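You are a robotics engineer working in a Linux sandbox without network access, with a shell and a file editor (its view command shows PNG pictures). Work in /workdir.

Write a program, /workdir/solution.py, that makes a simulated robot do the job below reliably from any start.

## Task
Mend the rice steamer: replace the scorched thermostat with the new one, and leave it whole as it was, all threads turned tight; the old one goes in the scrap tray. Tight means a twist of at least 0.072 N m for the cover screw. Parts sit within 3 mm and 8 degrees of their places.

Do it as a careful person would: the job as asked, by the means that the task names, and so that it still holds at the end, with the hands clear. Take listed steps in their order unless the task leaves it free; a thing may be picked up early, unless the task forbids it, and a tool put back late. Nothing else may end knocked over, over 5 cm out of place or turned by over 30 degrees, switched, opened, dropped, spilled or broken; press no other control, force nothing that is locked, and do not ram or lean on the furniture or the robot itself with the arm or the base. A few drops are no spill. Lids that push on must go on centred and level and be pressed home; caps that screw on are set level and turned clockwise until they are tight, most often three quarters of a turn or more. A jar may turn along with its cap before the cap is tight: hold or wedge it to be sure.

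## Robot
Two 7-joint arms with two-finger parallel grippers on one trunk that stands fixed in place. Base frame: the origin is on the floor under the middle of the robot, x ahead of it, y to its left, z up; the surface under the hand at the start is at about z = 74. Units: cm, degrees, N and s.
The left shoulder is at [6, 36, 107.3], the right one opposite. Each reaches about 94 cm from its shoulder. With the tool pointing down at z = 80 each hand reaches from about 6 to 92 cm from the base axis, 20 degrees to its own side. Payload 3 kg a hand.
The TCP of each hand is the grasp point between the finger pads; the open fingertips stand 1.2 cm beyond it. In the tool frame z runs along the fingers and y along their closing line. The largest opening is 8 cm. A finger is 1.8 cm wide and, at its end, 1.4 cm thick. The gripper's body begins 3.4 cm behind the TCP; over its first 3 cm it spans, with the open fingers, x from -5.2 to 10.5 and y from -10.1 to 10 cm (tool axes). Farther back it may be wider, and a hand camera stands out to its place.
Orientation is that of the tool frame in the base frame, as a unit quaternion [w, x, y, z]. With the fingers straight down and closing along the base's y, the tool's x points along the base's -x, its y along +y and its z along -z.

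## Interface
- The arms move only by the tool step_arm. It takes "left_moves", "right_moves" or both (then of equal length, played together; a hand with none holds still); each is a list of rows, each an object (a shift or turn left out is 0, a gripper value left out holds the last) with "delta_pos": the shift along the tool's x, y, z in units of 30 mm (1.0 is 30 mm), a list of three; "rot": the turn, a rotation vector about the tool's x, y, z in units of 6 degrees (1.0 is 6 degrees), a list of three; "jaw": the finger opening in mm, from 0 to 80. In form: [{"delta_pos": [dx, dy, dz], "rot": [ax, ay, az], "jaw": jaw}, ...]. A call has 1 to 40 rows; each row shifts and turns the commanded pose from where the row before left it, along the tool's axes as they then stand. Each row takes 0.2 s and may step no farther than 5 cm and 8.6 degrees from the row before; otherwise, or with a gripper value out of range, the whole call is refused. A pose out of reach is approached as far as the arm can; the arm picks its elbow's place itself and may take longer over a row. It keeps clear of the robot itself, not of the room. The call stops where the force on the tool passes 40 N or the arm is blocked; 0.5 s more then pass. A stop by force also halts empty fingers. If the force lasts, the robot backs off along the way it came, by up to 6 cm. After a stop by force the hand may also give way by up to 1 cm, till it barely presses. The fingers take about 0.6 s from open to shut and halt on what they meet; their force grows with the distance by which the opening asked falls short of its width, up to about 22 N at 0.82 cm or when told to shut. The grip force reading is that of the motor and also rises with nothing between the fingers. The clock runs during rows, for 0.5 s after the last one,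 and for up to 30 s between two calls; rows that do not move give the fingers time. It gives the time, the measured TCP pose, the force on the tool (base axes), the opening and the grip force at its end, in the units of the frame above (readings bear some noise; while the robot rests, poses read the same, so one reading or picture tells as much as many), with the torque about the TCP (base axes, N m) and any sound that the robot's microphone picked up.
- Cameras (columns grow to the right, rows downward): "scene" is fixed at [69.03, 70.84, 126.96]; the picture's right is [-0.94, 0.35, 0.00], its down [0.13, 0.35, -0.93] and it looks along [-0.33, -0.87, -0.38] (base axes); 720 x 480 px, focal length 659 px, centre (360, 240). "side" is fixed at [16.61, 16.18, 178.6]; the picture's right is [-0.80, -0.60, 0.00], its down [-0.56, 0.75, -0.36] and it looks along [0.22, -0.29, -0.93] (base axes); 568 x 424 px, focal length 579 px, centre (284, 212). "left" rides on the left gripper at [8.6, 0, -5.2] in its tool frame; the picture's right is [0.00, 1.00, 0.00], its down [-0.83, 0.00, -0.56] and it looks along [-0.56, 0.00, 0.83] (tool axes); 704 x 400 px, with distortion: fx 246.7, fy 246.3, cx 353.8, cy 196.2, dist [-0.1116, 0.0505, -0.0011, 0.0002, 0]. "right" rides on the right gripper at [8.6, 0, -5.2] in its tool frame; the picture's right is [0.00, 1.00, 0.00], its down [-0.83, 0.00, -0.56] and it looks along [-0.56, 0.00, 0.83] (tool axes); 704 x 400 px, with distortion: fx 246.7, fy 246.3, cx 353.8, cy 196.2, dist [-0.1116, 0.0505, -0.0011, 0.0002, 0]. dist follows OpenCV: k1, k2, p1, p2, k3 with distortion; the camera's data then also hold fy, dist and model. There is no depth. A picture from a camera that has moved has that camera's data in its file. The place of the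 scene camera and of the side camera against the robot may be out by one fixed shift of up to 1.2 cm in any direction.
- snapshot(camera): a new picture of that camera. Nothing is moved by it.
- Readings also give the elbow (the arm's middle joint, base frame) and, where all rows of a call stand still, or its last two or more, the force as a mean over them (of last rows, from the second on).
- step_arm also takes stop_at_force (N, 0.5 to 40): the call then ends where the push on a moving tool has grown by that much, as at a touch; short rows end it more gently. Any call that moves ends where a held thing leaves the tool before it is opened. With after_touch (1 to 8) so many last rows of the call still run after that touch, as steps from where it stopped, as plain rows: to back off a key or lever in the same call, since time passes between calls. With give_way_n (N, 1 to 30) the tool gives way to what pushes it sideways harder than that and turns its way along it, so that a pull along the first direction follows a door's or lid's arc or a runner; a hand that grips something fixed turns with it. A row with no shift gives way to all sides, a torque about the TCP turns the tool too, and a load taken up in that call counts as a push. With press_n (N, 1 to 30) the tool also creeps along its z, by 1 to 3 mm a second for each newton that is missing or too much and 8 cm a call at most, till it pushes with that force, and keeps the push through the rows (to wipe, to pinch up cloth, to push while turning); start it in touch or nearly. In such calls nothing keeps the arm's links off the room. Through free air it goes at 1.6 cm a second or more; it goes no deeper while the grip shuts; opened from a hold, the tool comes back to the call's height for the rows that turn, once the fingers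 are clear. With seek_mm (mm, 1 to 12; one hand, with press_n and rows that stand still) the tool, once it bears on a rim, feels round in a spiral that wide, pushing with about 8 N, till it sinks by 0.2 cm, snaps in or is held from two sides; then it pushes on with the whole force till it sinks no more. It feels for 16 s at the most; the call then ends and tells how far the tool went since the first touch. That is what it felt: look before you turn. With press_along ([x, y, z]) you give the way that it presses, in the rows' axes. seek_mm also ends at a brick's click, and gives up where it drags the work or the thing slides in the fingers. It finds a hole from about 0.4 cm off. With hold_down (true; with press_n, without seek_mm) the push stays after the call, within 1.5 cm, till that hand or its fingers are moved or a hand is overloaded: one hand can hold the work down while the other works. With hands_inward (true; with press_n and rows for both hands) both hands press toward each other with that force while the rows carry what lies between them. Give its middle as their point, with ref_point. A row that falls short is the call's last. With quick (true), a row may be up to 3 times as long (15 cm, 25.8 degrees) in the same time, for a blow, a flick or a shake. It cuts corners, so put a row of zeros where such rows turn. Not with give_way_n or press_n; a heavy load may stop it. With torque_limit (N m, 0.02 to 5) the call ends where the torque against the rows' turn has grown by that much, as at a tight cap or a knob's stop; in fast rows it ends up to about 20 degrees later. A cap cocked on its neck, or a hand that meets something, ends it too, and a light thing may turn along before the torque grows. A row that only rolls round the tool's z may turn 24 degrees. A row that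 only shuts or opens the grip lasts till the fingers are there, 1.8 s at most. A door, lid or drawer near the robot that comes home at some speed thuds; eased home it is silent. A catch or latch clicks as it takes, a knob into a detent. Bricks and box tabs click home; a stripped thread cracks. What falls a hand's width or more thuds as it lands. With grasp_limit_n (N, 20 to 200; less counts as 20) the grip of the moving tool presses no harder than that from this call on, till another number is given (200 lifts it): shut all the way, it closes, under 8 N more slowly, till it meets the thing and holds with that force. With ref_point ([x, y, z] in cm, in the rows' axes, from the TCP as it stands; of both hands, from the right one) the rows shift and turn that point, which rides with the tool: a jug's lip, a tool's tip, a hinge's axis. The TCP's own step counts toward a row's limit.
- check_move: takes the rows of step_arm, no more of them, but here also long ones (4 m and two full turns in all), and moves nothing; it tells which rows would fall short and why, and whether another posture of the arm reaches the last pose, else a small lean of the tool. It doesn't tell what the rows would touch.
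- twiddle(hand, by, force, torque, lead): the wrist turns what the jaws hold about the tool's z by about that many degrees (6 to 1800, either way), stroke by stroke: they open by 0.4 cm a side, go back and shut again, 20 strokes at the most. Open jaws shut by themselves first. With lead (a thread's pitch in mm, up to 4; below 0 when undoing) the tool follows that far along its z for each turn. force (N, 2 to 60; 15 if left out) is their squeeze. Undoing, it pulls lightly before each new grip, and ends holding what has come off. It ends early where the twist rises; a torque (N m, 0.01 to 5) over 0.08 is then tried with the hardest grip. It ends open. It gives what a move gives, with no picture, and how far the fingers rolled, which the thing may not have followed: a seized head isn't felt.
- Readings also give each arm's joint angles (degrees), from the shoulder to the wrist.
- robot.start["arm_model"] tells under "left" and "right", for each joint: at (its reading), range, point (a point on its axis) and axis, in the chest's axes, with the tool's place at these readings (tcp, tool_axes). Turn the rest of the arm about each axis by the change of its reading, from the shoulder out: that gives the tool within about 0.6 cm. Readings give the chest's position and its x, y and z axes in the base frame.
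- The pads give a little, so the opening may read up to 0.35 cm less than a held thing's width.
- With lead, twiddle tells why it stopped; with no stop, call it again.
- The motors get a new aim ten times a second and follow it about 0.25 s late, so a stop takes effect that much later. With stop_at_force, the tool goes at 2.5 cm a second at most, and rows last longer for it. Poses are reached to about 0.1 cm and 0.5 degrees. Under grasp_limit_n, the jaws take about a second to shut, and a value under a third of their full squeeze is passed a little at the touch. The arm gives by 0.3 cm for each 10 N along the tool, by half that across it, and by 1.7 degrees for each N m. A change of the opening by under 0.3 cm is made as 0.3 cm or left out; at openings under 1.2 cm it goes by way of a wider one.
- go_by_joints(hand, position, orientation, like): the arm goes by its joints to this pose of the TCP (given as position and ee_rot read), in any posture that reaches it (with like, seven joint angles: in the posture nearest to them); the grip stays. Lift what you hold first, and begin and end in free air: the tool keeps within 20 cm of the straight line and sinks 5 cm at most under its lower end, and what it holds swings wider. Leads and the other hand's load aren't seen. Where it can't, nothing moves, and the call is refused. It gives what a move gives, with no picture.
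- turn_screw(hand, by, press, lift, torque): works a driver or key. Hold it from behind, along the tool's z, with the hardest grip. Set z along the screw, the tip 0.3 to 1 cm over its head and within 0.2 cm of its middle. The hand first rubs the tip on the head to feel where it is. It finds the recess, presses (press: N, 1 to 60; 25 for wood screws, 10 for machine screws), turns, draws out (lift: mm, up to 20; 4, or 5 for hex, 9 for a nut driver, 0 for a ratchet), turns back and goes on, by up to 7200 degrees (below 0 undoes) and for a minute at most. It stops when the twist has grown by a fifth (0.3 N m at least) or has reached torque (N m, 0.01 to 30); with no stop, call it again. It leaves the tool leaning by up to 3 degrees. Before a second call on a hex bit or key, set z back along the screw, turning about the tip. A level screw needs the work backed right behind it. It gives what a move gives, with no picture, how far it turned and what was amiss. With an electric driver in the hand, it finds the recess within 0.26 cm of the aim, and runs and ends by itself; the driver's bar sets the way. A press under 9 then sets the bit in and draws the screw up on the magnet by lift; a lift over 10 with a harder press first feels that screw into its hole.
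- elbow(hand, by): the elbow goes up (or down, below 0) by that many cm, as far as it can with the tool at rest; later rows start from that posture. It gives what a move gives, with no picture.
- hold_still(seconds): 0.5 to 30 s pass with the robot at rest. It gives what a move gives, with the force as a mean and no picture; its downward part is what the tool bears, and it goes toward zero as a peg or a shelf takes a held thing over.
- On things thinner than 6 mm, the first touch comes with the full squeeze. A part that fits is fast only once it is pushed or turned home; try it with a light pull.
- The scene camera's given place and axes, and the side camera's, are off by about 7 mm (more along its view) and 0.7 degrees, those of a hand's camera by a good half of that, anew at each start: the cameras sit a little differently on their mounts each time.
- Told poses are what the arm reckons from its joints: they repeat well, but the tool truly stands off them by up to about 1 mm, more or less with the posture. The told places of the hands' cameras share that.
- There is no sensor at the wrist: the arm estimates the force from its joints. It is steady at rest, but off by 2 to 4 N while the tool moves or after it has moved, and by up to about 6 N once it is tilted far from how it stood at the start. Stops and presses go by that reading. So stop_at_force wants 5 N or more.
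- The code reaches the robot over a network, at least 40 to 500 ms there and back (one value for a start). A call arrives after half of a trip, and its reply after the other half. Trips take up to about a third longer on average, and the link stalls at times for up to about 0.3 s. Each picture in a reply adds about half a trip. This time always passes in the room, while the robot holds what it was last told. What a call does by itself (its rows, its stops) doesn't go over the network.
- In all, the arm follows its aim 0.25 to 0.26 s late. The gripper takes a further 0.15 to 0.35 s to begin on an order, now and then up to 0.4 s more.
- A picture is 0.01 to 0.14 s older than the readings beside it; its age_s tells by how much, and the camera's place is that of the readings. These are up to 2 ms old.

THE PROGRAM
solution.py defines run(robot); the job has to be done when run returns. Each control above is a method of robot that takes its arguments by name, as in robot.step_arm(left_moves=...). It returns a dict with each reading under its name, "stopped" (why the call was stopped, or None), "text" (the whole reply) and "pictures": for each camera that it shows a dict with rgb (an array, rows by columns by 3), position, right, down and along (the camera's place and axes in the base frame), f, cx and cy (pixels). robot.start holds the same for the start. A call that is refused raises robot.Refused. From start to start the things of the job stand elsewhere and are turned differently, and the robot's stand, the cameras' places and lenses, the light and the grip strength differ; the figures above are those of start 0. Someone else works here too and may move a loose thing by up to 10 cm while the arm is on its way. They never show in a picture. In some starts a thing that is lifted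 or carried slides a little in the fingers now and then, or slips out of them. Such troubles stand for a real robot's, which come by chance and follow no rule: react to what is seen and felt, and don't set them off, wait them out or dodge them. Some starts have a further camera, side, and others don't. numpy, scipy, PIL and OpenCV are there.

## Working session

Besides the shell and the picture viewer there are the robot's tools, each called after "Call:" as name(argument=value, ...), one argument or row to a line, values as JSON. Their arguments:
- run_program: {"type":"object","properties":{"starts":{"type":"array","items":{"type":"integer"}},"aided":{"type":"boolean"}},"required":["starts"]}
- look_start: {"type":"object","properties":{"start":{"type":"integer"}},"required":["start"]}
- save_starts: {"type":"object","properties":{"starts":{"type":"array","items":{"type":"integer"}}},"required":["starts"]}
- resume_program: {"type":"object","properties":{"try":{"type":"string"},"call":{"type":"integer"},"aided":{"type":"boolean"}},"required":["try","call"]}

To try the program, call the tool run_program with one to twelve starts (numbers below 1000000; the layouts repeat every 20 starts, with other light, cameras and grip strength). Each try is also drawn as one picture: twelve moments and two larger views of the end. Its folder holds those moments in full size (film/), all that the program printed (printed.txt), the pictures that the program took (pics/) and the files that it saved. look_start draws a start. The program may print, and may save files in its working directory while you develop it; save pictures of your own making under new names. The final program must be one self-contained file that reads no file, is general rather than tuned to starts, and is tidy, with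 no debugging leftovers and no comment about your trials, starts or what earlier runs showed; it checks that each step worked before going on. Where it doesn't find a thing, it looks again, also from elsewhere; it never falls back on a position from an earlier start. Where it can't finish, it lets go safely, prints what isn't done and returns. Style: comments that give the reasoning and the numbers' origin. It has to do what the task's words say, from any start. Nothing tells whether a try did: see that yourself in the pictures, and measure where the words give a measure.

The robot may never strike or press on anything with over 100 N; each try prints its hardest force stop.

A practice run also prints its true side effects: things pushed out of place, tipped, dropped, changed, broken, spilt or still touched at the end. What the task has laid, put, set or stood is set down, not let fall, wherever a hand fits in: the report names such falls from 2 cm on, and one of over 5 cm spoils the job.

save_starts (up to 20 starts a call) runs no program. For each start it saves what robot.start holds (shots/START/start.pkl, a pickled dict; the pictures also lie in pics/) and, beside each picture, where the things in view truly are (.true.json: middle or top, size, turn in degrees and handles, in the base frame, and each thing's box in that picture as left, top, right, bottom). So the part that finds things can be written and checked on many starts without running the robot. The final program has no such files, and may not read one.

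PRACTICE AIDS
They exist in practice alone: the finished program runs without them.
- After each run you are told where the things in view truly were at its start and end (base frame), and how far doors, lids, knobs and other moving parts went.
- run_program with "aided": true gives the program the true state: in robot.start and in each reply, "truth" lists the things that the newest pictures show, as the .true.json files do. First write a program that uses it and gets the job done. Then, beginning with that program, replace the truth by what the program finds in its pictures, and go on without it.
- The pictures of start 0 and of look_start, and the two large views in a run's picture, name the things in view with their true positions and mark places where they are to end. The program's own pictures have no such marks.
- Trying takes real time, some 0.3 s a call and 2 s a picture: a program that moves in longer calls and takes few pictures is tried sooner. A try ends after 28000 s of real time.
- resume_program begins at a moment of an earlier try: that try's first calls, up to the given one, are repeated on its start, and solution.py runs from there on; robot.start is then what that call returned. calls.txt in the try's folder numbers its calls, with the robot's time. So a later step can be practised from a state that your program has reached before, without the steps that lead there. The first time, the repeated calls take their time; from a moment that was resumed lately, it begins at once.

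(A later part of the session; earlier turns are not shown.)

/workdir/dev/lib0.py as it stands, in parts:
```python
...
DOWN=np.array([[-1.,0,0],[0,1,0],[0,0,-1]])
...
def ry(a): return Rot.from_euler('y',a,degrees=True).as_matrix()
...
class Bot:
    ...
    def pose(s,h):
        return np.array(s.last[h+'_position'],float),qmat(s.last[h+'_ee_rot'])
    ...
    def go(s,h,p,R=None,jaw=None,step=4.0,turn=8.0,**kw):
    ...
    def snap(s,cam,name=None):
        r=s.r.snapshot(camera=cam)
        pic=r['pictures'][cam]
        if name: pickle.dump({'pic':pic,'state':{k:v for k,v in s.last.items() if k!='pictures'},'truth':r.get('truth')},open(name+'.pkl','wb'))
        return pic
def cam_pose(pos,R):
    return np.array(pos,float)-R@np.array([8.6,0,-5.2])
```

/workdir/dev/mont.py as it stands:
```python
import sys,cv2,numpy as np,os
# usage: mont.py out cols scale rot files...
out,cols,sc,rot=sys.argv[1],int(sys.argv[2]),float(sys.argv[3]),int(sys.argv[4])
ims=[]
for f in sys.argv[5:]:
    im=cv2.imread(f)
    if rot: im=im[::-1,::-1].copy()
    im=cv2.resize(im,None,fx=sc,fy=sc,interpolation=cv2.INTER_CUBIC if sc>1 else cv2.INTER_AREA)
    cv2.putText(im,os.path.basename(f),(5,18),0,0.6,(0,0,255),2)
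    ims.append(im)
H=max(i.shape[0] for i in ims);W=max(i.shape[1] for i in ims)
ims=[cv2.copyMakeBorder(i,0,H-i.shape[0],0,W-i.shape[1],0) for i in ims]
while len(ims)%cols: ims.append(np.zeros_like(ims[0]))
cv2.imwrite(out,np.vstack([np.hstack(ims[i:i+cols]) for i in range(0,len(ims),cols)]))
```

View /tmp/a.png

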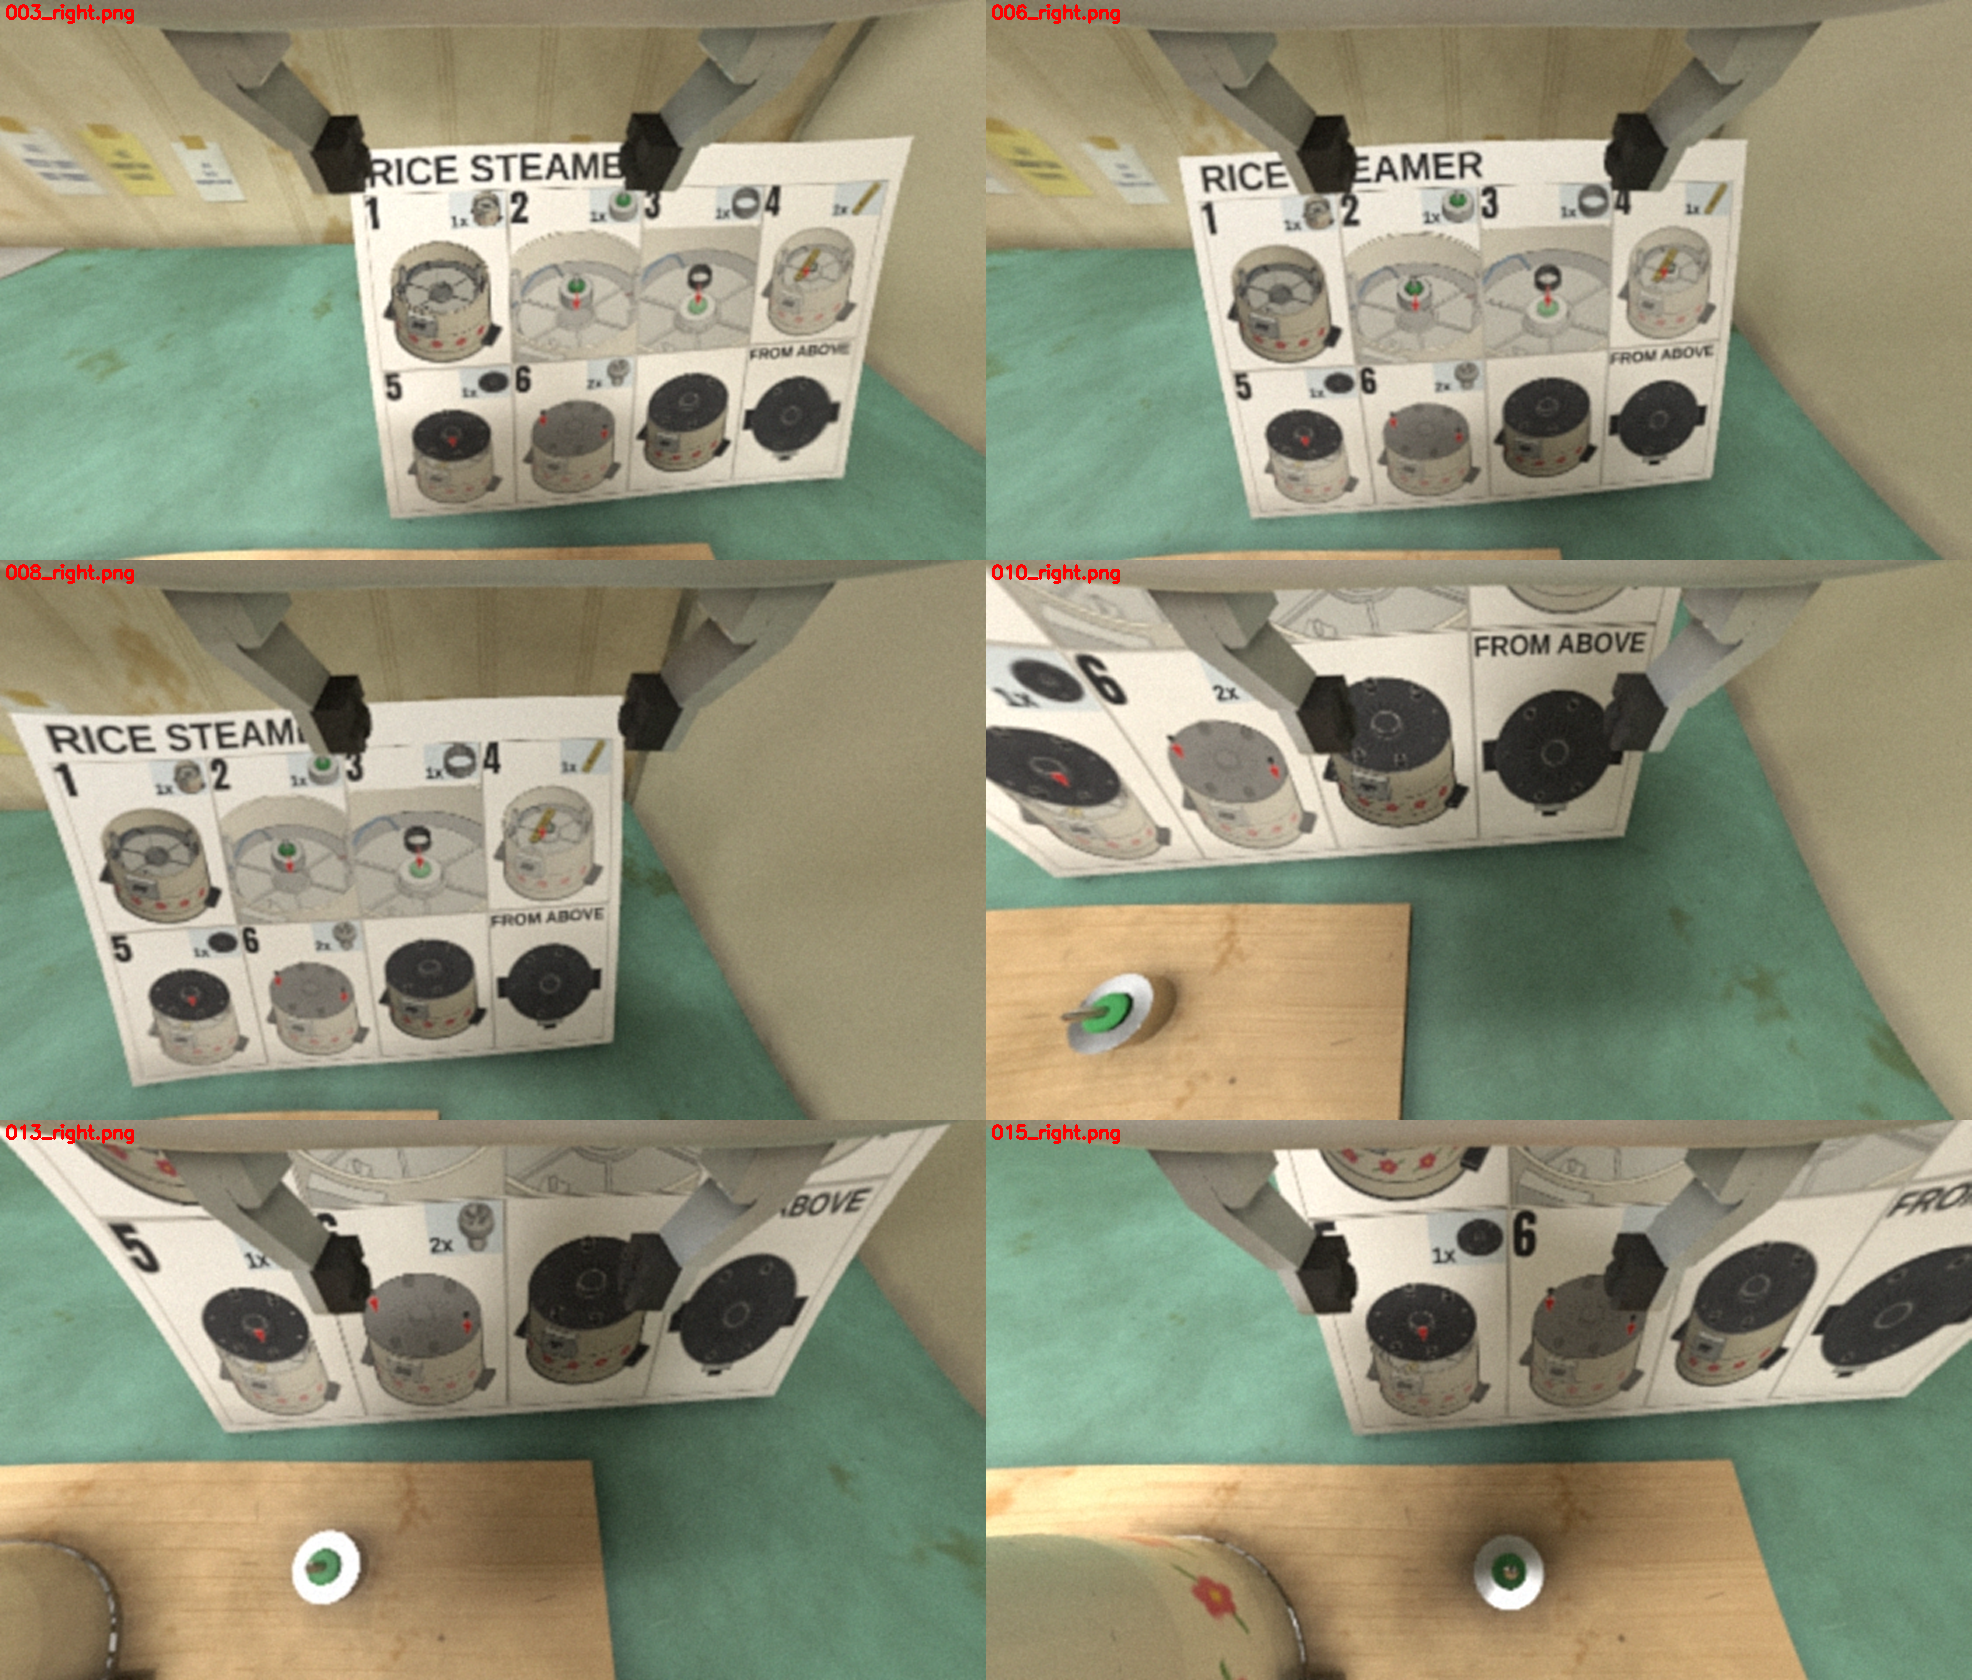

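View /tmp/b.png

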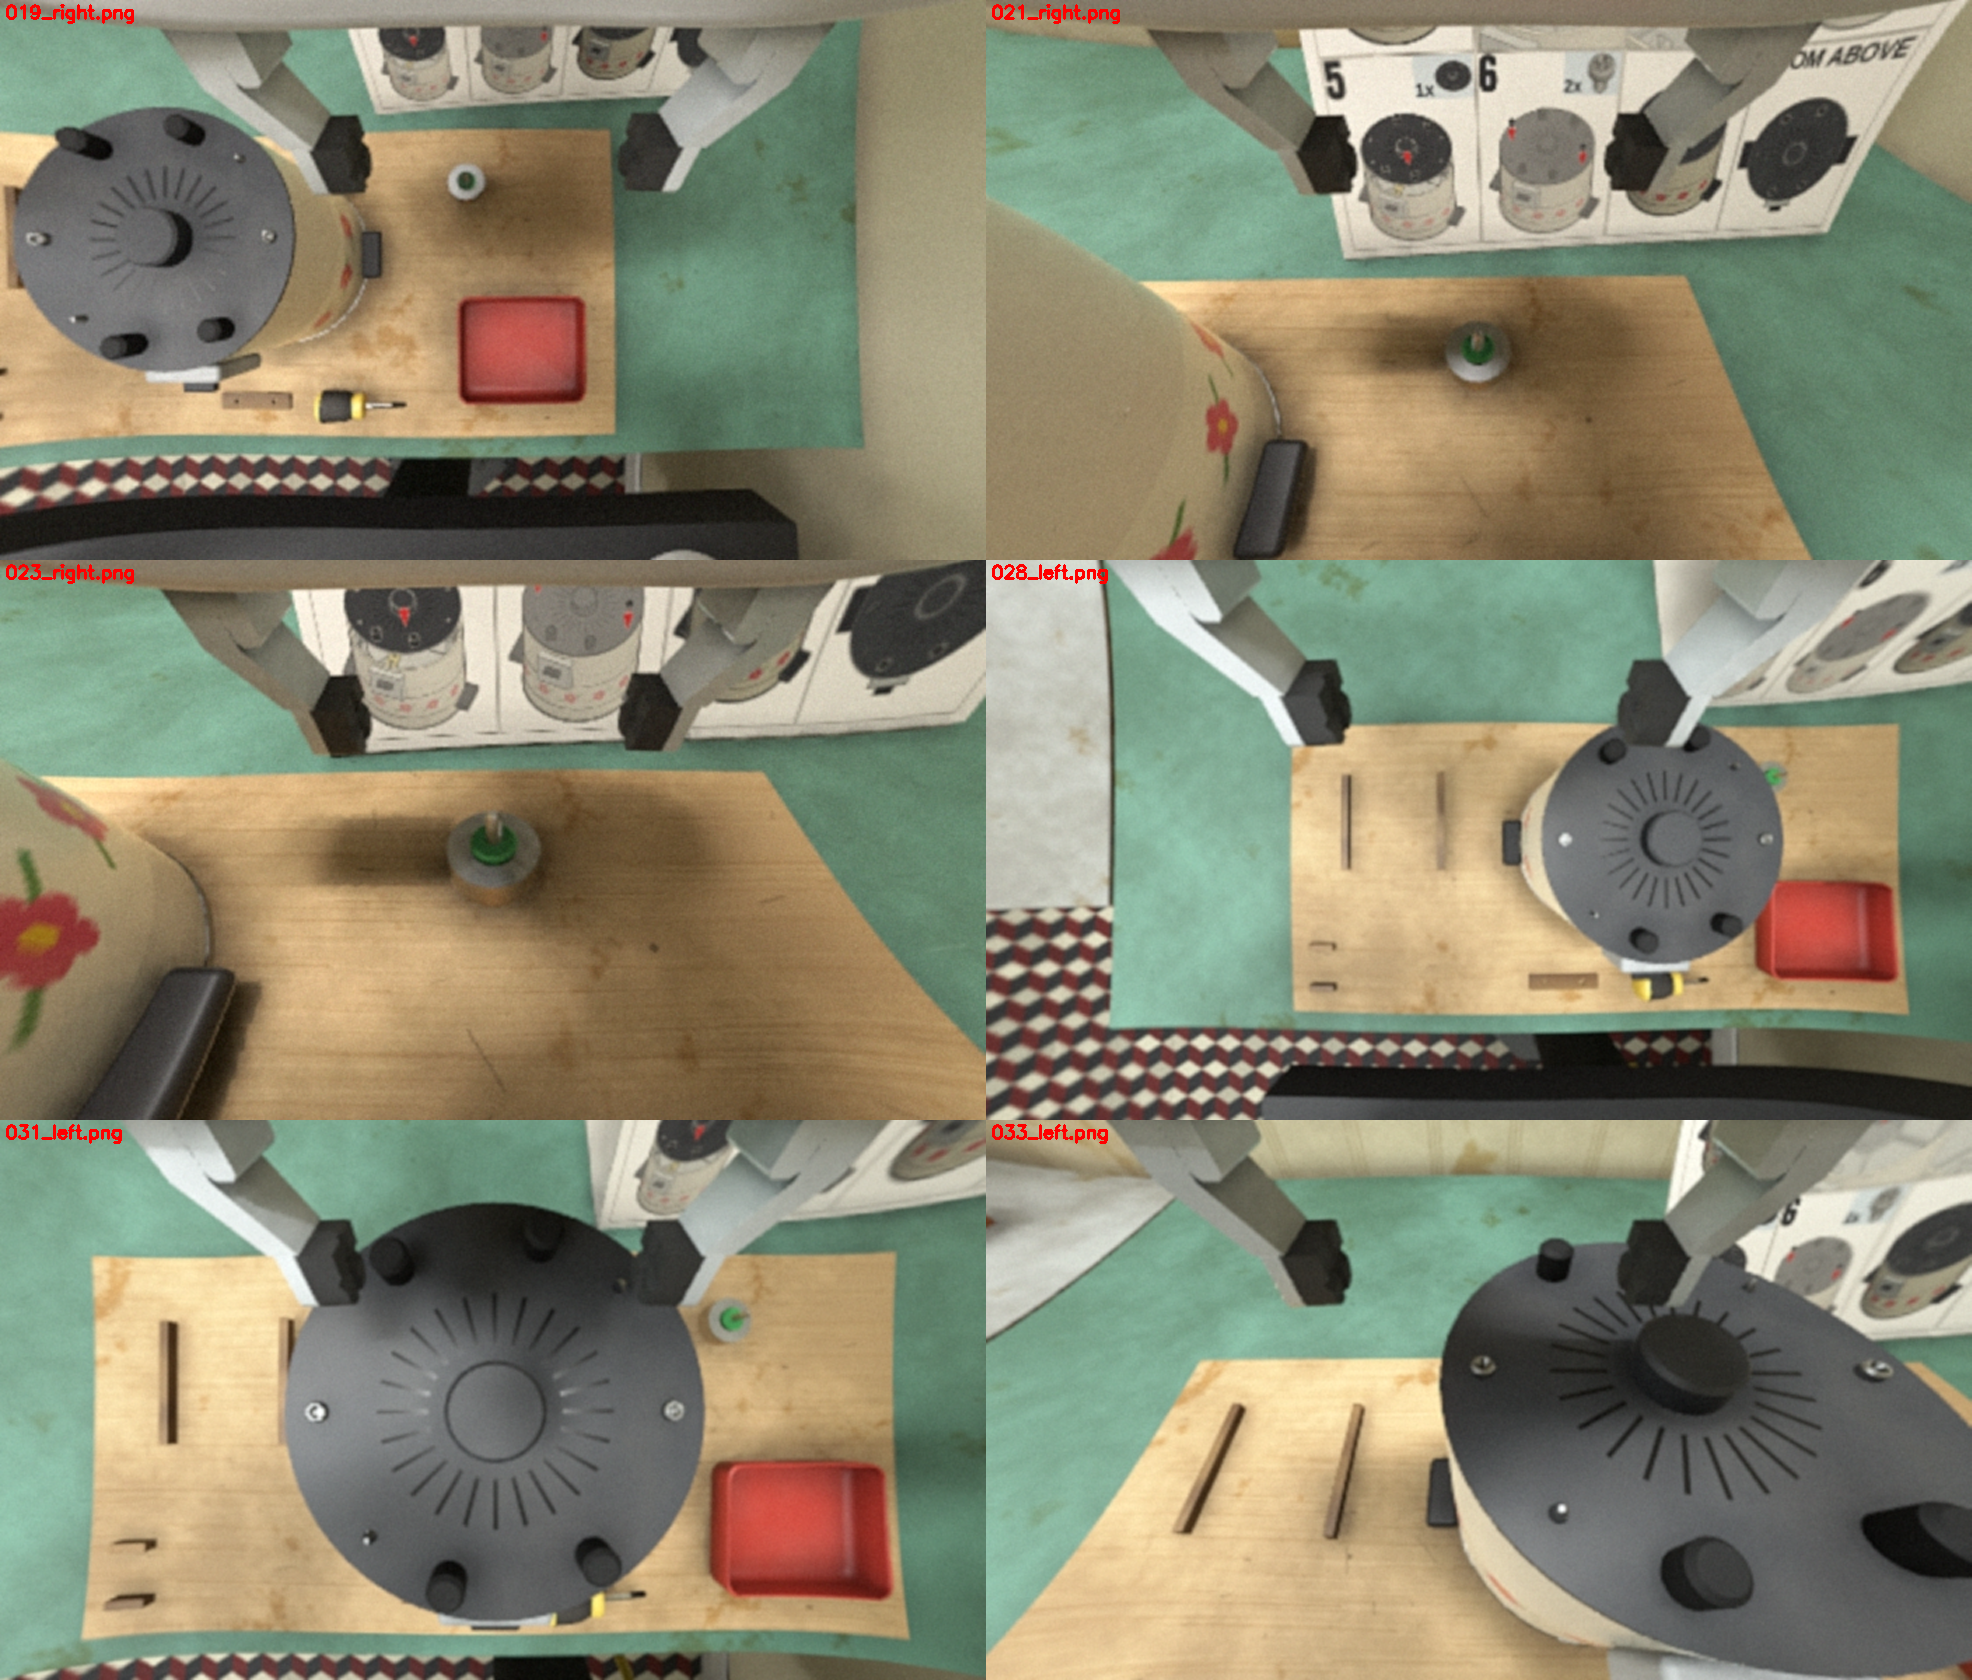

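View /tmp/c.png

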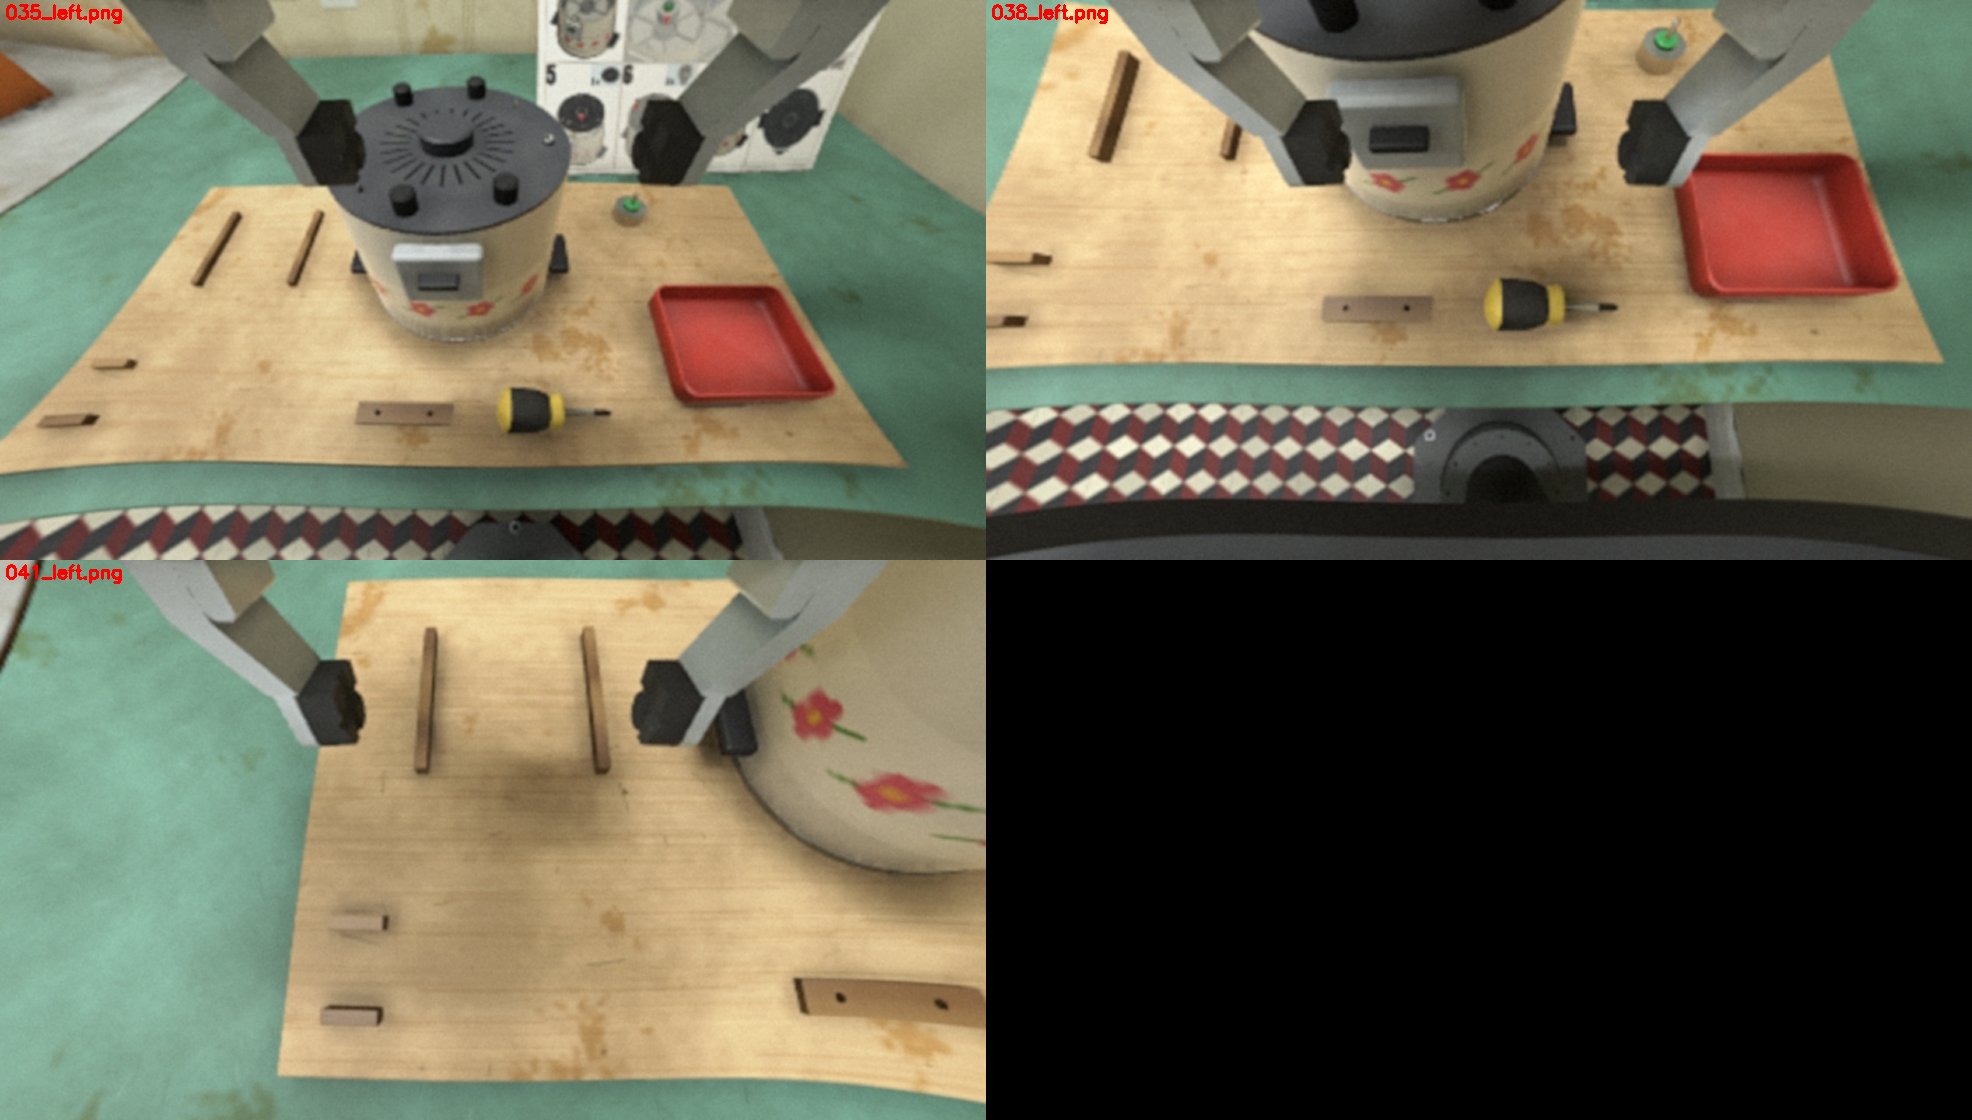

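```bash
cd /workdir; cat dev/lib0.py > solution.py; cat >> solution.py <<'E'
def run(robot):
    b=Bot(robot)
    R=ry(5)@DOWN
    b.go('right',cam_pose([58,-17,114],R),R)
    for y in (-8,-17,-26,-35):
        b.go('right',cam_pose([62,y,108],R),R); b.snap('right')
    b.go('right',[45,-25,115],DOWN)
    b.go('left',[47.8,16.1,100],DOWN,jaw=25)
    R=ry(20)@DOWN
    b.go('left',[47.8+6.5,16.1,95.5],R); b.snap('left')
    b.go('left',[47.8,16.1,94],DOWN); b.snap('left')
    r=b.go('left',[47.8,16.1,90.5],DOWN,step=0.3,stop_at_force=6); b.snap('left')
    print(r['text'])
    p,_=b.pose('left')
    b.go('left',[47.8,16.1,91.5],DOWN); b.snap('left')
    r=b.last=robot.twiddle(hand='left',by=-720,force=30,lead=-0.8)
    print(r['text']); print([t for t in r['truth'] if 'screw' in t['name']] if 'truth' in r else None)
    r=robot.snapshot(camera='left'); print([t for t in r['truth'] if 'screw' in t['name']])
E
```

```text
(no output)
```

Call:
run_program(
  starts=[0],
  aided=true,
)

```text
start 0: the program ran to its end; ended at 82 s after 21 calls; force stops 0; side effects: none; picture: runs/003_start0/film.png
truly, at the start (base frame, cm): new thermostat middle [55.3, -11.5, 77.1], turned 156.0 degrees; rice steamer bottom cover middle [47.8, 8.5, 90.7], turned -90.0 degrees; cover screw middle [47.8, 16.1, 89.9], turned -90.0 degrees; cover screw middle [47.8, 0.9, 89.9], turned -90.0 degrees; scrap top [37.8, -17.0, 75.6], turned -90.0 degrees; upturned rice steamer middle [46.7, 8.5, 82.9], turned -90.0 degrees; rice steamer job board middle [44.8, 8.5, 75.1], turned -90.0 degrees; rice steamer leaflet middle [75.2, -21.4, 87.3], turned -86.0 degrees; scrap tray middle [37.8, -17.0, 76.6], turned -90.0 degrees; stubby screwdriver middle [31.8,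 0.0, 76.8], turned -90.0 degrees
truly, at the end (base frame, cm): new thermostat middle [55.3, -11.5, 77.1], turned 156.0 degrees; rice steamer bottom cover middle [47.8, 8.6, 90.7], turned -90.0 degrees; cover screw middle [47.8, 16.2, 90.1], turned -91.0 degrees; cover screw middle [47.8, 1.0, 89.9], turned -90.0 degrees; scrap top [37.8, -17.0, 75.6], turned -90.0 degrees; upturned rice steamer middle [46.7, 8.5, 82.9], turned -90.0 degrees; rice steamer job board middle [44.8, 8.5, 75.1], turned -90.0 degrees; stubby screwdriver middle [31.8, 0.0, 76.8], turned -90.0 degrees; scrap tray middle [37.8, -17.0, 76.6], turned -90.0 degrees; rice steamer leaflet middle [75.2, -21.4, 87.3], turned -86.0 degrees
nt angles: [13.5, 0.9, 11.9, 144.0, -0.5, 35.3, 26.0]
left_elbow: [13.99, 32.31, 138.8]
right_position: [45.11, -24.9, 114.85]
right_ee_rot: [0.001, 0.002, 1.0, -0.002]
right_wrist_force: [0.1, 1.1, -0.3]
right_torque: [0.01, 0.08, -0.12]
right_opening: 8.0
right_grasp_force: 0.1
right_joint angles: [8.5, -27.7, 6.3, 134.9, 2.9, 72.7, 13.4]
right_elbow: [-1.5, -36.2, 139.11]
left joints allow a turn about the tool's z of: [230.0, -90.0]
chest position: [0.0, -0.01, 107.29]
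chest axes: [[1.0, 0.0, 0.0], [0.0, 1.0, 0.0], [0.0, 0.0, 1.0]]
stopped in row 11 (left hand): the force on the tool changed by as much as was asked; the commanded pose now lies on the row's line, as far along as the tool got
left go [47.8 16.1 91.5] err [ 0.05  0.01 -0.03] 0.26 F [-0.1, -0.7, -0.4] J [13.5, 0.7, 11.9, 144.2, 0.1, 35.0, 25.4] t 21.9
time_s: 81.3
left_position: [47.77, 16.17, 91.58]
left_ee_rot: [-0.004, -0.002, 1.0, -0.002]
left_wrist_force: [-0.2, 0.2, -0.4]
left_mean force: [-0.2, -0.01, -0.34]
left_torque: [-0.06, 0.25, -0.01]
left_opening: 1.48
left_grasp_force: 0.0
left_joint angles: [13.0, 0.5, 12.3, 144.0, 0.5, 35.7, 25.1]
left_elbow: [13.7, 32.4, 138.81]
right_position: [45.11, -24.9, 114.85]
right_ee_rot: [0.001, 0.002, 1.0, -0.002]
right_wrist_force: [1.2, 1.3, 0.2]
right_mean force: [1.15, 1.3, 0.22]
right_torque: [0.06, 0.24, -0.13]
right_opening: 8.0
right_grasp_force: 0.0
right_joint angles: [8.5, -27.7, 6.3, 134.9, 2.9, 72.7, 13.4]
right_elbow: [-1.5, -36.2, 139.11]
chest position: [0.0, -0.01, 107.29]
chest axes: [[1.0, 0.0, 0.0], [0.0, 1.0, 0.0], [0.0, 0.0, 1.0]]
fingers rolled: -720.0
strokes: 5
[{'name': 'cover screw', 'centre': [47.8, 16.2, 90.1], 'size': [0.9, 0.9, 1.2], 'yaw': -91.0, 'tilt': 0, 'foot_top_z': [89.5, 90.7]}, {'name': 'cover screw', 'centre': [47.8, 1.0, 89.9], 'size': [0.9, 0.9, 1.2], 'yaw': -90.0, 'tilt': 0, 'foot_top_z': [89.3, 90.5]}, {'name': 'stubby screwdriver', 'centre': [31.8, 0.0, 76.8], 'size': [9.5, 3.6, 3.3], 'yaw': -90.0, 'tilt': 0, 'foot_top_z': [75.2, 78.5], 'handles': [[31.8, 2.6, 76.8]]}]
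[{'name': 'cover screw', 'centre': [47.8, 16.2, 90.1], 'size': [0.9, 0.9, 1.2], 'yaw': -91.0, 'tilt': 0, 'foot_top_z': [89.5, 90.7]}, {'name': 'cover screw', 'centre': [47.8, 1.0, 89.9], 'size': [0.9, 0.9, 1.2], 'yaw': -90.0, 'tilt': 0, 'foot_top_z': [89.3, 90.5]}, {'name': 'stubby screwdriver', 'centre': [31.8, 0.0, 76.8], 'size': [9.5, 3.6, 3.3], 'yaw': -90.0, 'tilt': 0, 'foot_top_z': [75.2, 78.5], 'handles': [[31.8, 2.6, 76.8]]}]
```

```bash
cd /workdir/runs/003_start0; grep -E "go \[" printed.txt; cat calls.txt | tail -8; ls pics/*.png; cd pics; python3 /workdir/dev/mont.py /tmp/a.png 2 1.4 1 $(ls 0*_right.png | tail -4);  python3 /workdir/dev/mont.py /tmp/b.png 2 1.4 1 $(ls 0*_left.png | tail -5)
```

```text
right go [ 66.11 -17.   108.07] err [-0.   -0.07  0.02] 0.37 F [-0.2, 0.4, 0.5] J [13.3, 17.3, 4.3, 93.0, 0.2, 74.9, 17.3] t 1.5
right go [ 70.11  -8.   102.07] err [ 0.06 -0.04  0.14] 0.38 F [0.8, 0.2, 0.3] J [18.6, 32.6, 6.0, 78.4, -1.2, 73.3, 24.2] t 3.5
right go [ 70.11 -17.   102.07] err [-0.07  0.15 -0.06] 0.32 F [0.8, 1.0, 0.8] J [12.8, 26.7, 4.3, 87.9, -0.5, 70.5, 16.8] t 5.9
right go [ 70.11 -26.   102.07] err [-0.04  0.1  -0.02] 0.46 F [2.4, 2.7, 0.3] J [7.1, 22.6, 1.9, 94.1, 0.0, 67.9, 9.2] t 7.6
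right go [ 70.11 -35.   102.07] err [ 0.07 -0.11 -0.04] 0.56 F [0.5, 2.2, 0.4] J [1.2, 21.8, -0.6, 95.3, 0.6, 68.2, 0.2] t 9.2
right go [ 45. -25. 115.] err [ 0.03  0.12 -0.15] 0.32 F [1.1, 0.5, 1.1] J [8.5, -27.7, 6.3, 134.9, 2.9, 72.7, 13.5] t 12.6
left go [ 47.8  16.1 100. ] err [ 0.02 -0.01  0.06] 0.16 F [-0.6, 0.1, 0.5] J [13.1, -9.2, 12.3, 140.1, 2.7, 49.0, 23.6] t 14.4
left go [54.3 16.1 95.5] err [ 0.04 -0.02 -0.05] 0.19 F [-0.6, 0.0, 0.6] J [10.8, 14.4, 9.8, 115.4, 4.8, 69.3, 18.2] t 15.8
left go [47.8 16.1 94. ] err [-0.12  0.01 -0.05] 0.57 F [-0.8, 0.3, -1.2] J [13.7, -2.9, 11.9, 143.9, 0.7, 38.6, 24.7] t 17.4
left go [47.8 16.1 90.5] err [0.   0.02 0.85] 0.4 F [0.2, 0.4, 0.2] J [13.5, 0.9, 11.9, 144.0, -0.5, 35.3, 26.0] t 20.7
left go [47.8 16.1 91.5] err [ 0.05  0.01 -0.03] 0.26 F [-0.1, -0.7, -0.4] J [13.5, 0.7, 11.9, 144.2, 0.1, 35.0, 25.4] t 21.9
14 17.4 s step_arm
15 17.7 s snapshot
16 20.7 s step_arm
17 20.9 s snapshot
18 21.9 s step_arm
19 22.1 s snapshot
20 81.3 s twiddle
21 81.5 s snapshot
pics/000_left.png
pics/000_right.png
pics/000_scene.png
pics/000_side.png
pics/003_right.png
pics/006_right.png
pics/008_right.png
pics/010_right.png
pics/015_left.png
pics/017_left.png
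pics/020_left.png
pics/022_left.png
pics/025_left.png
```

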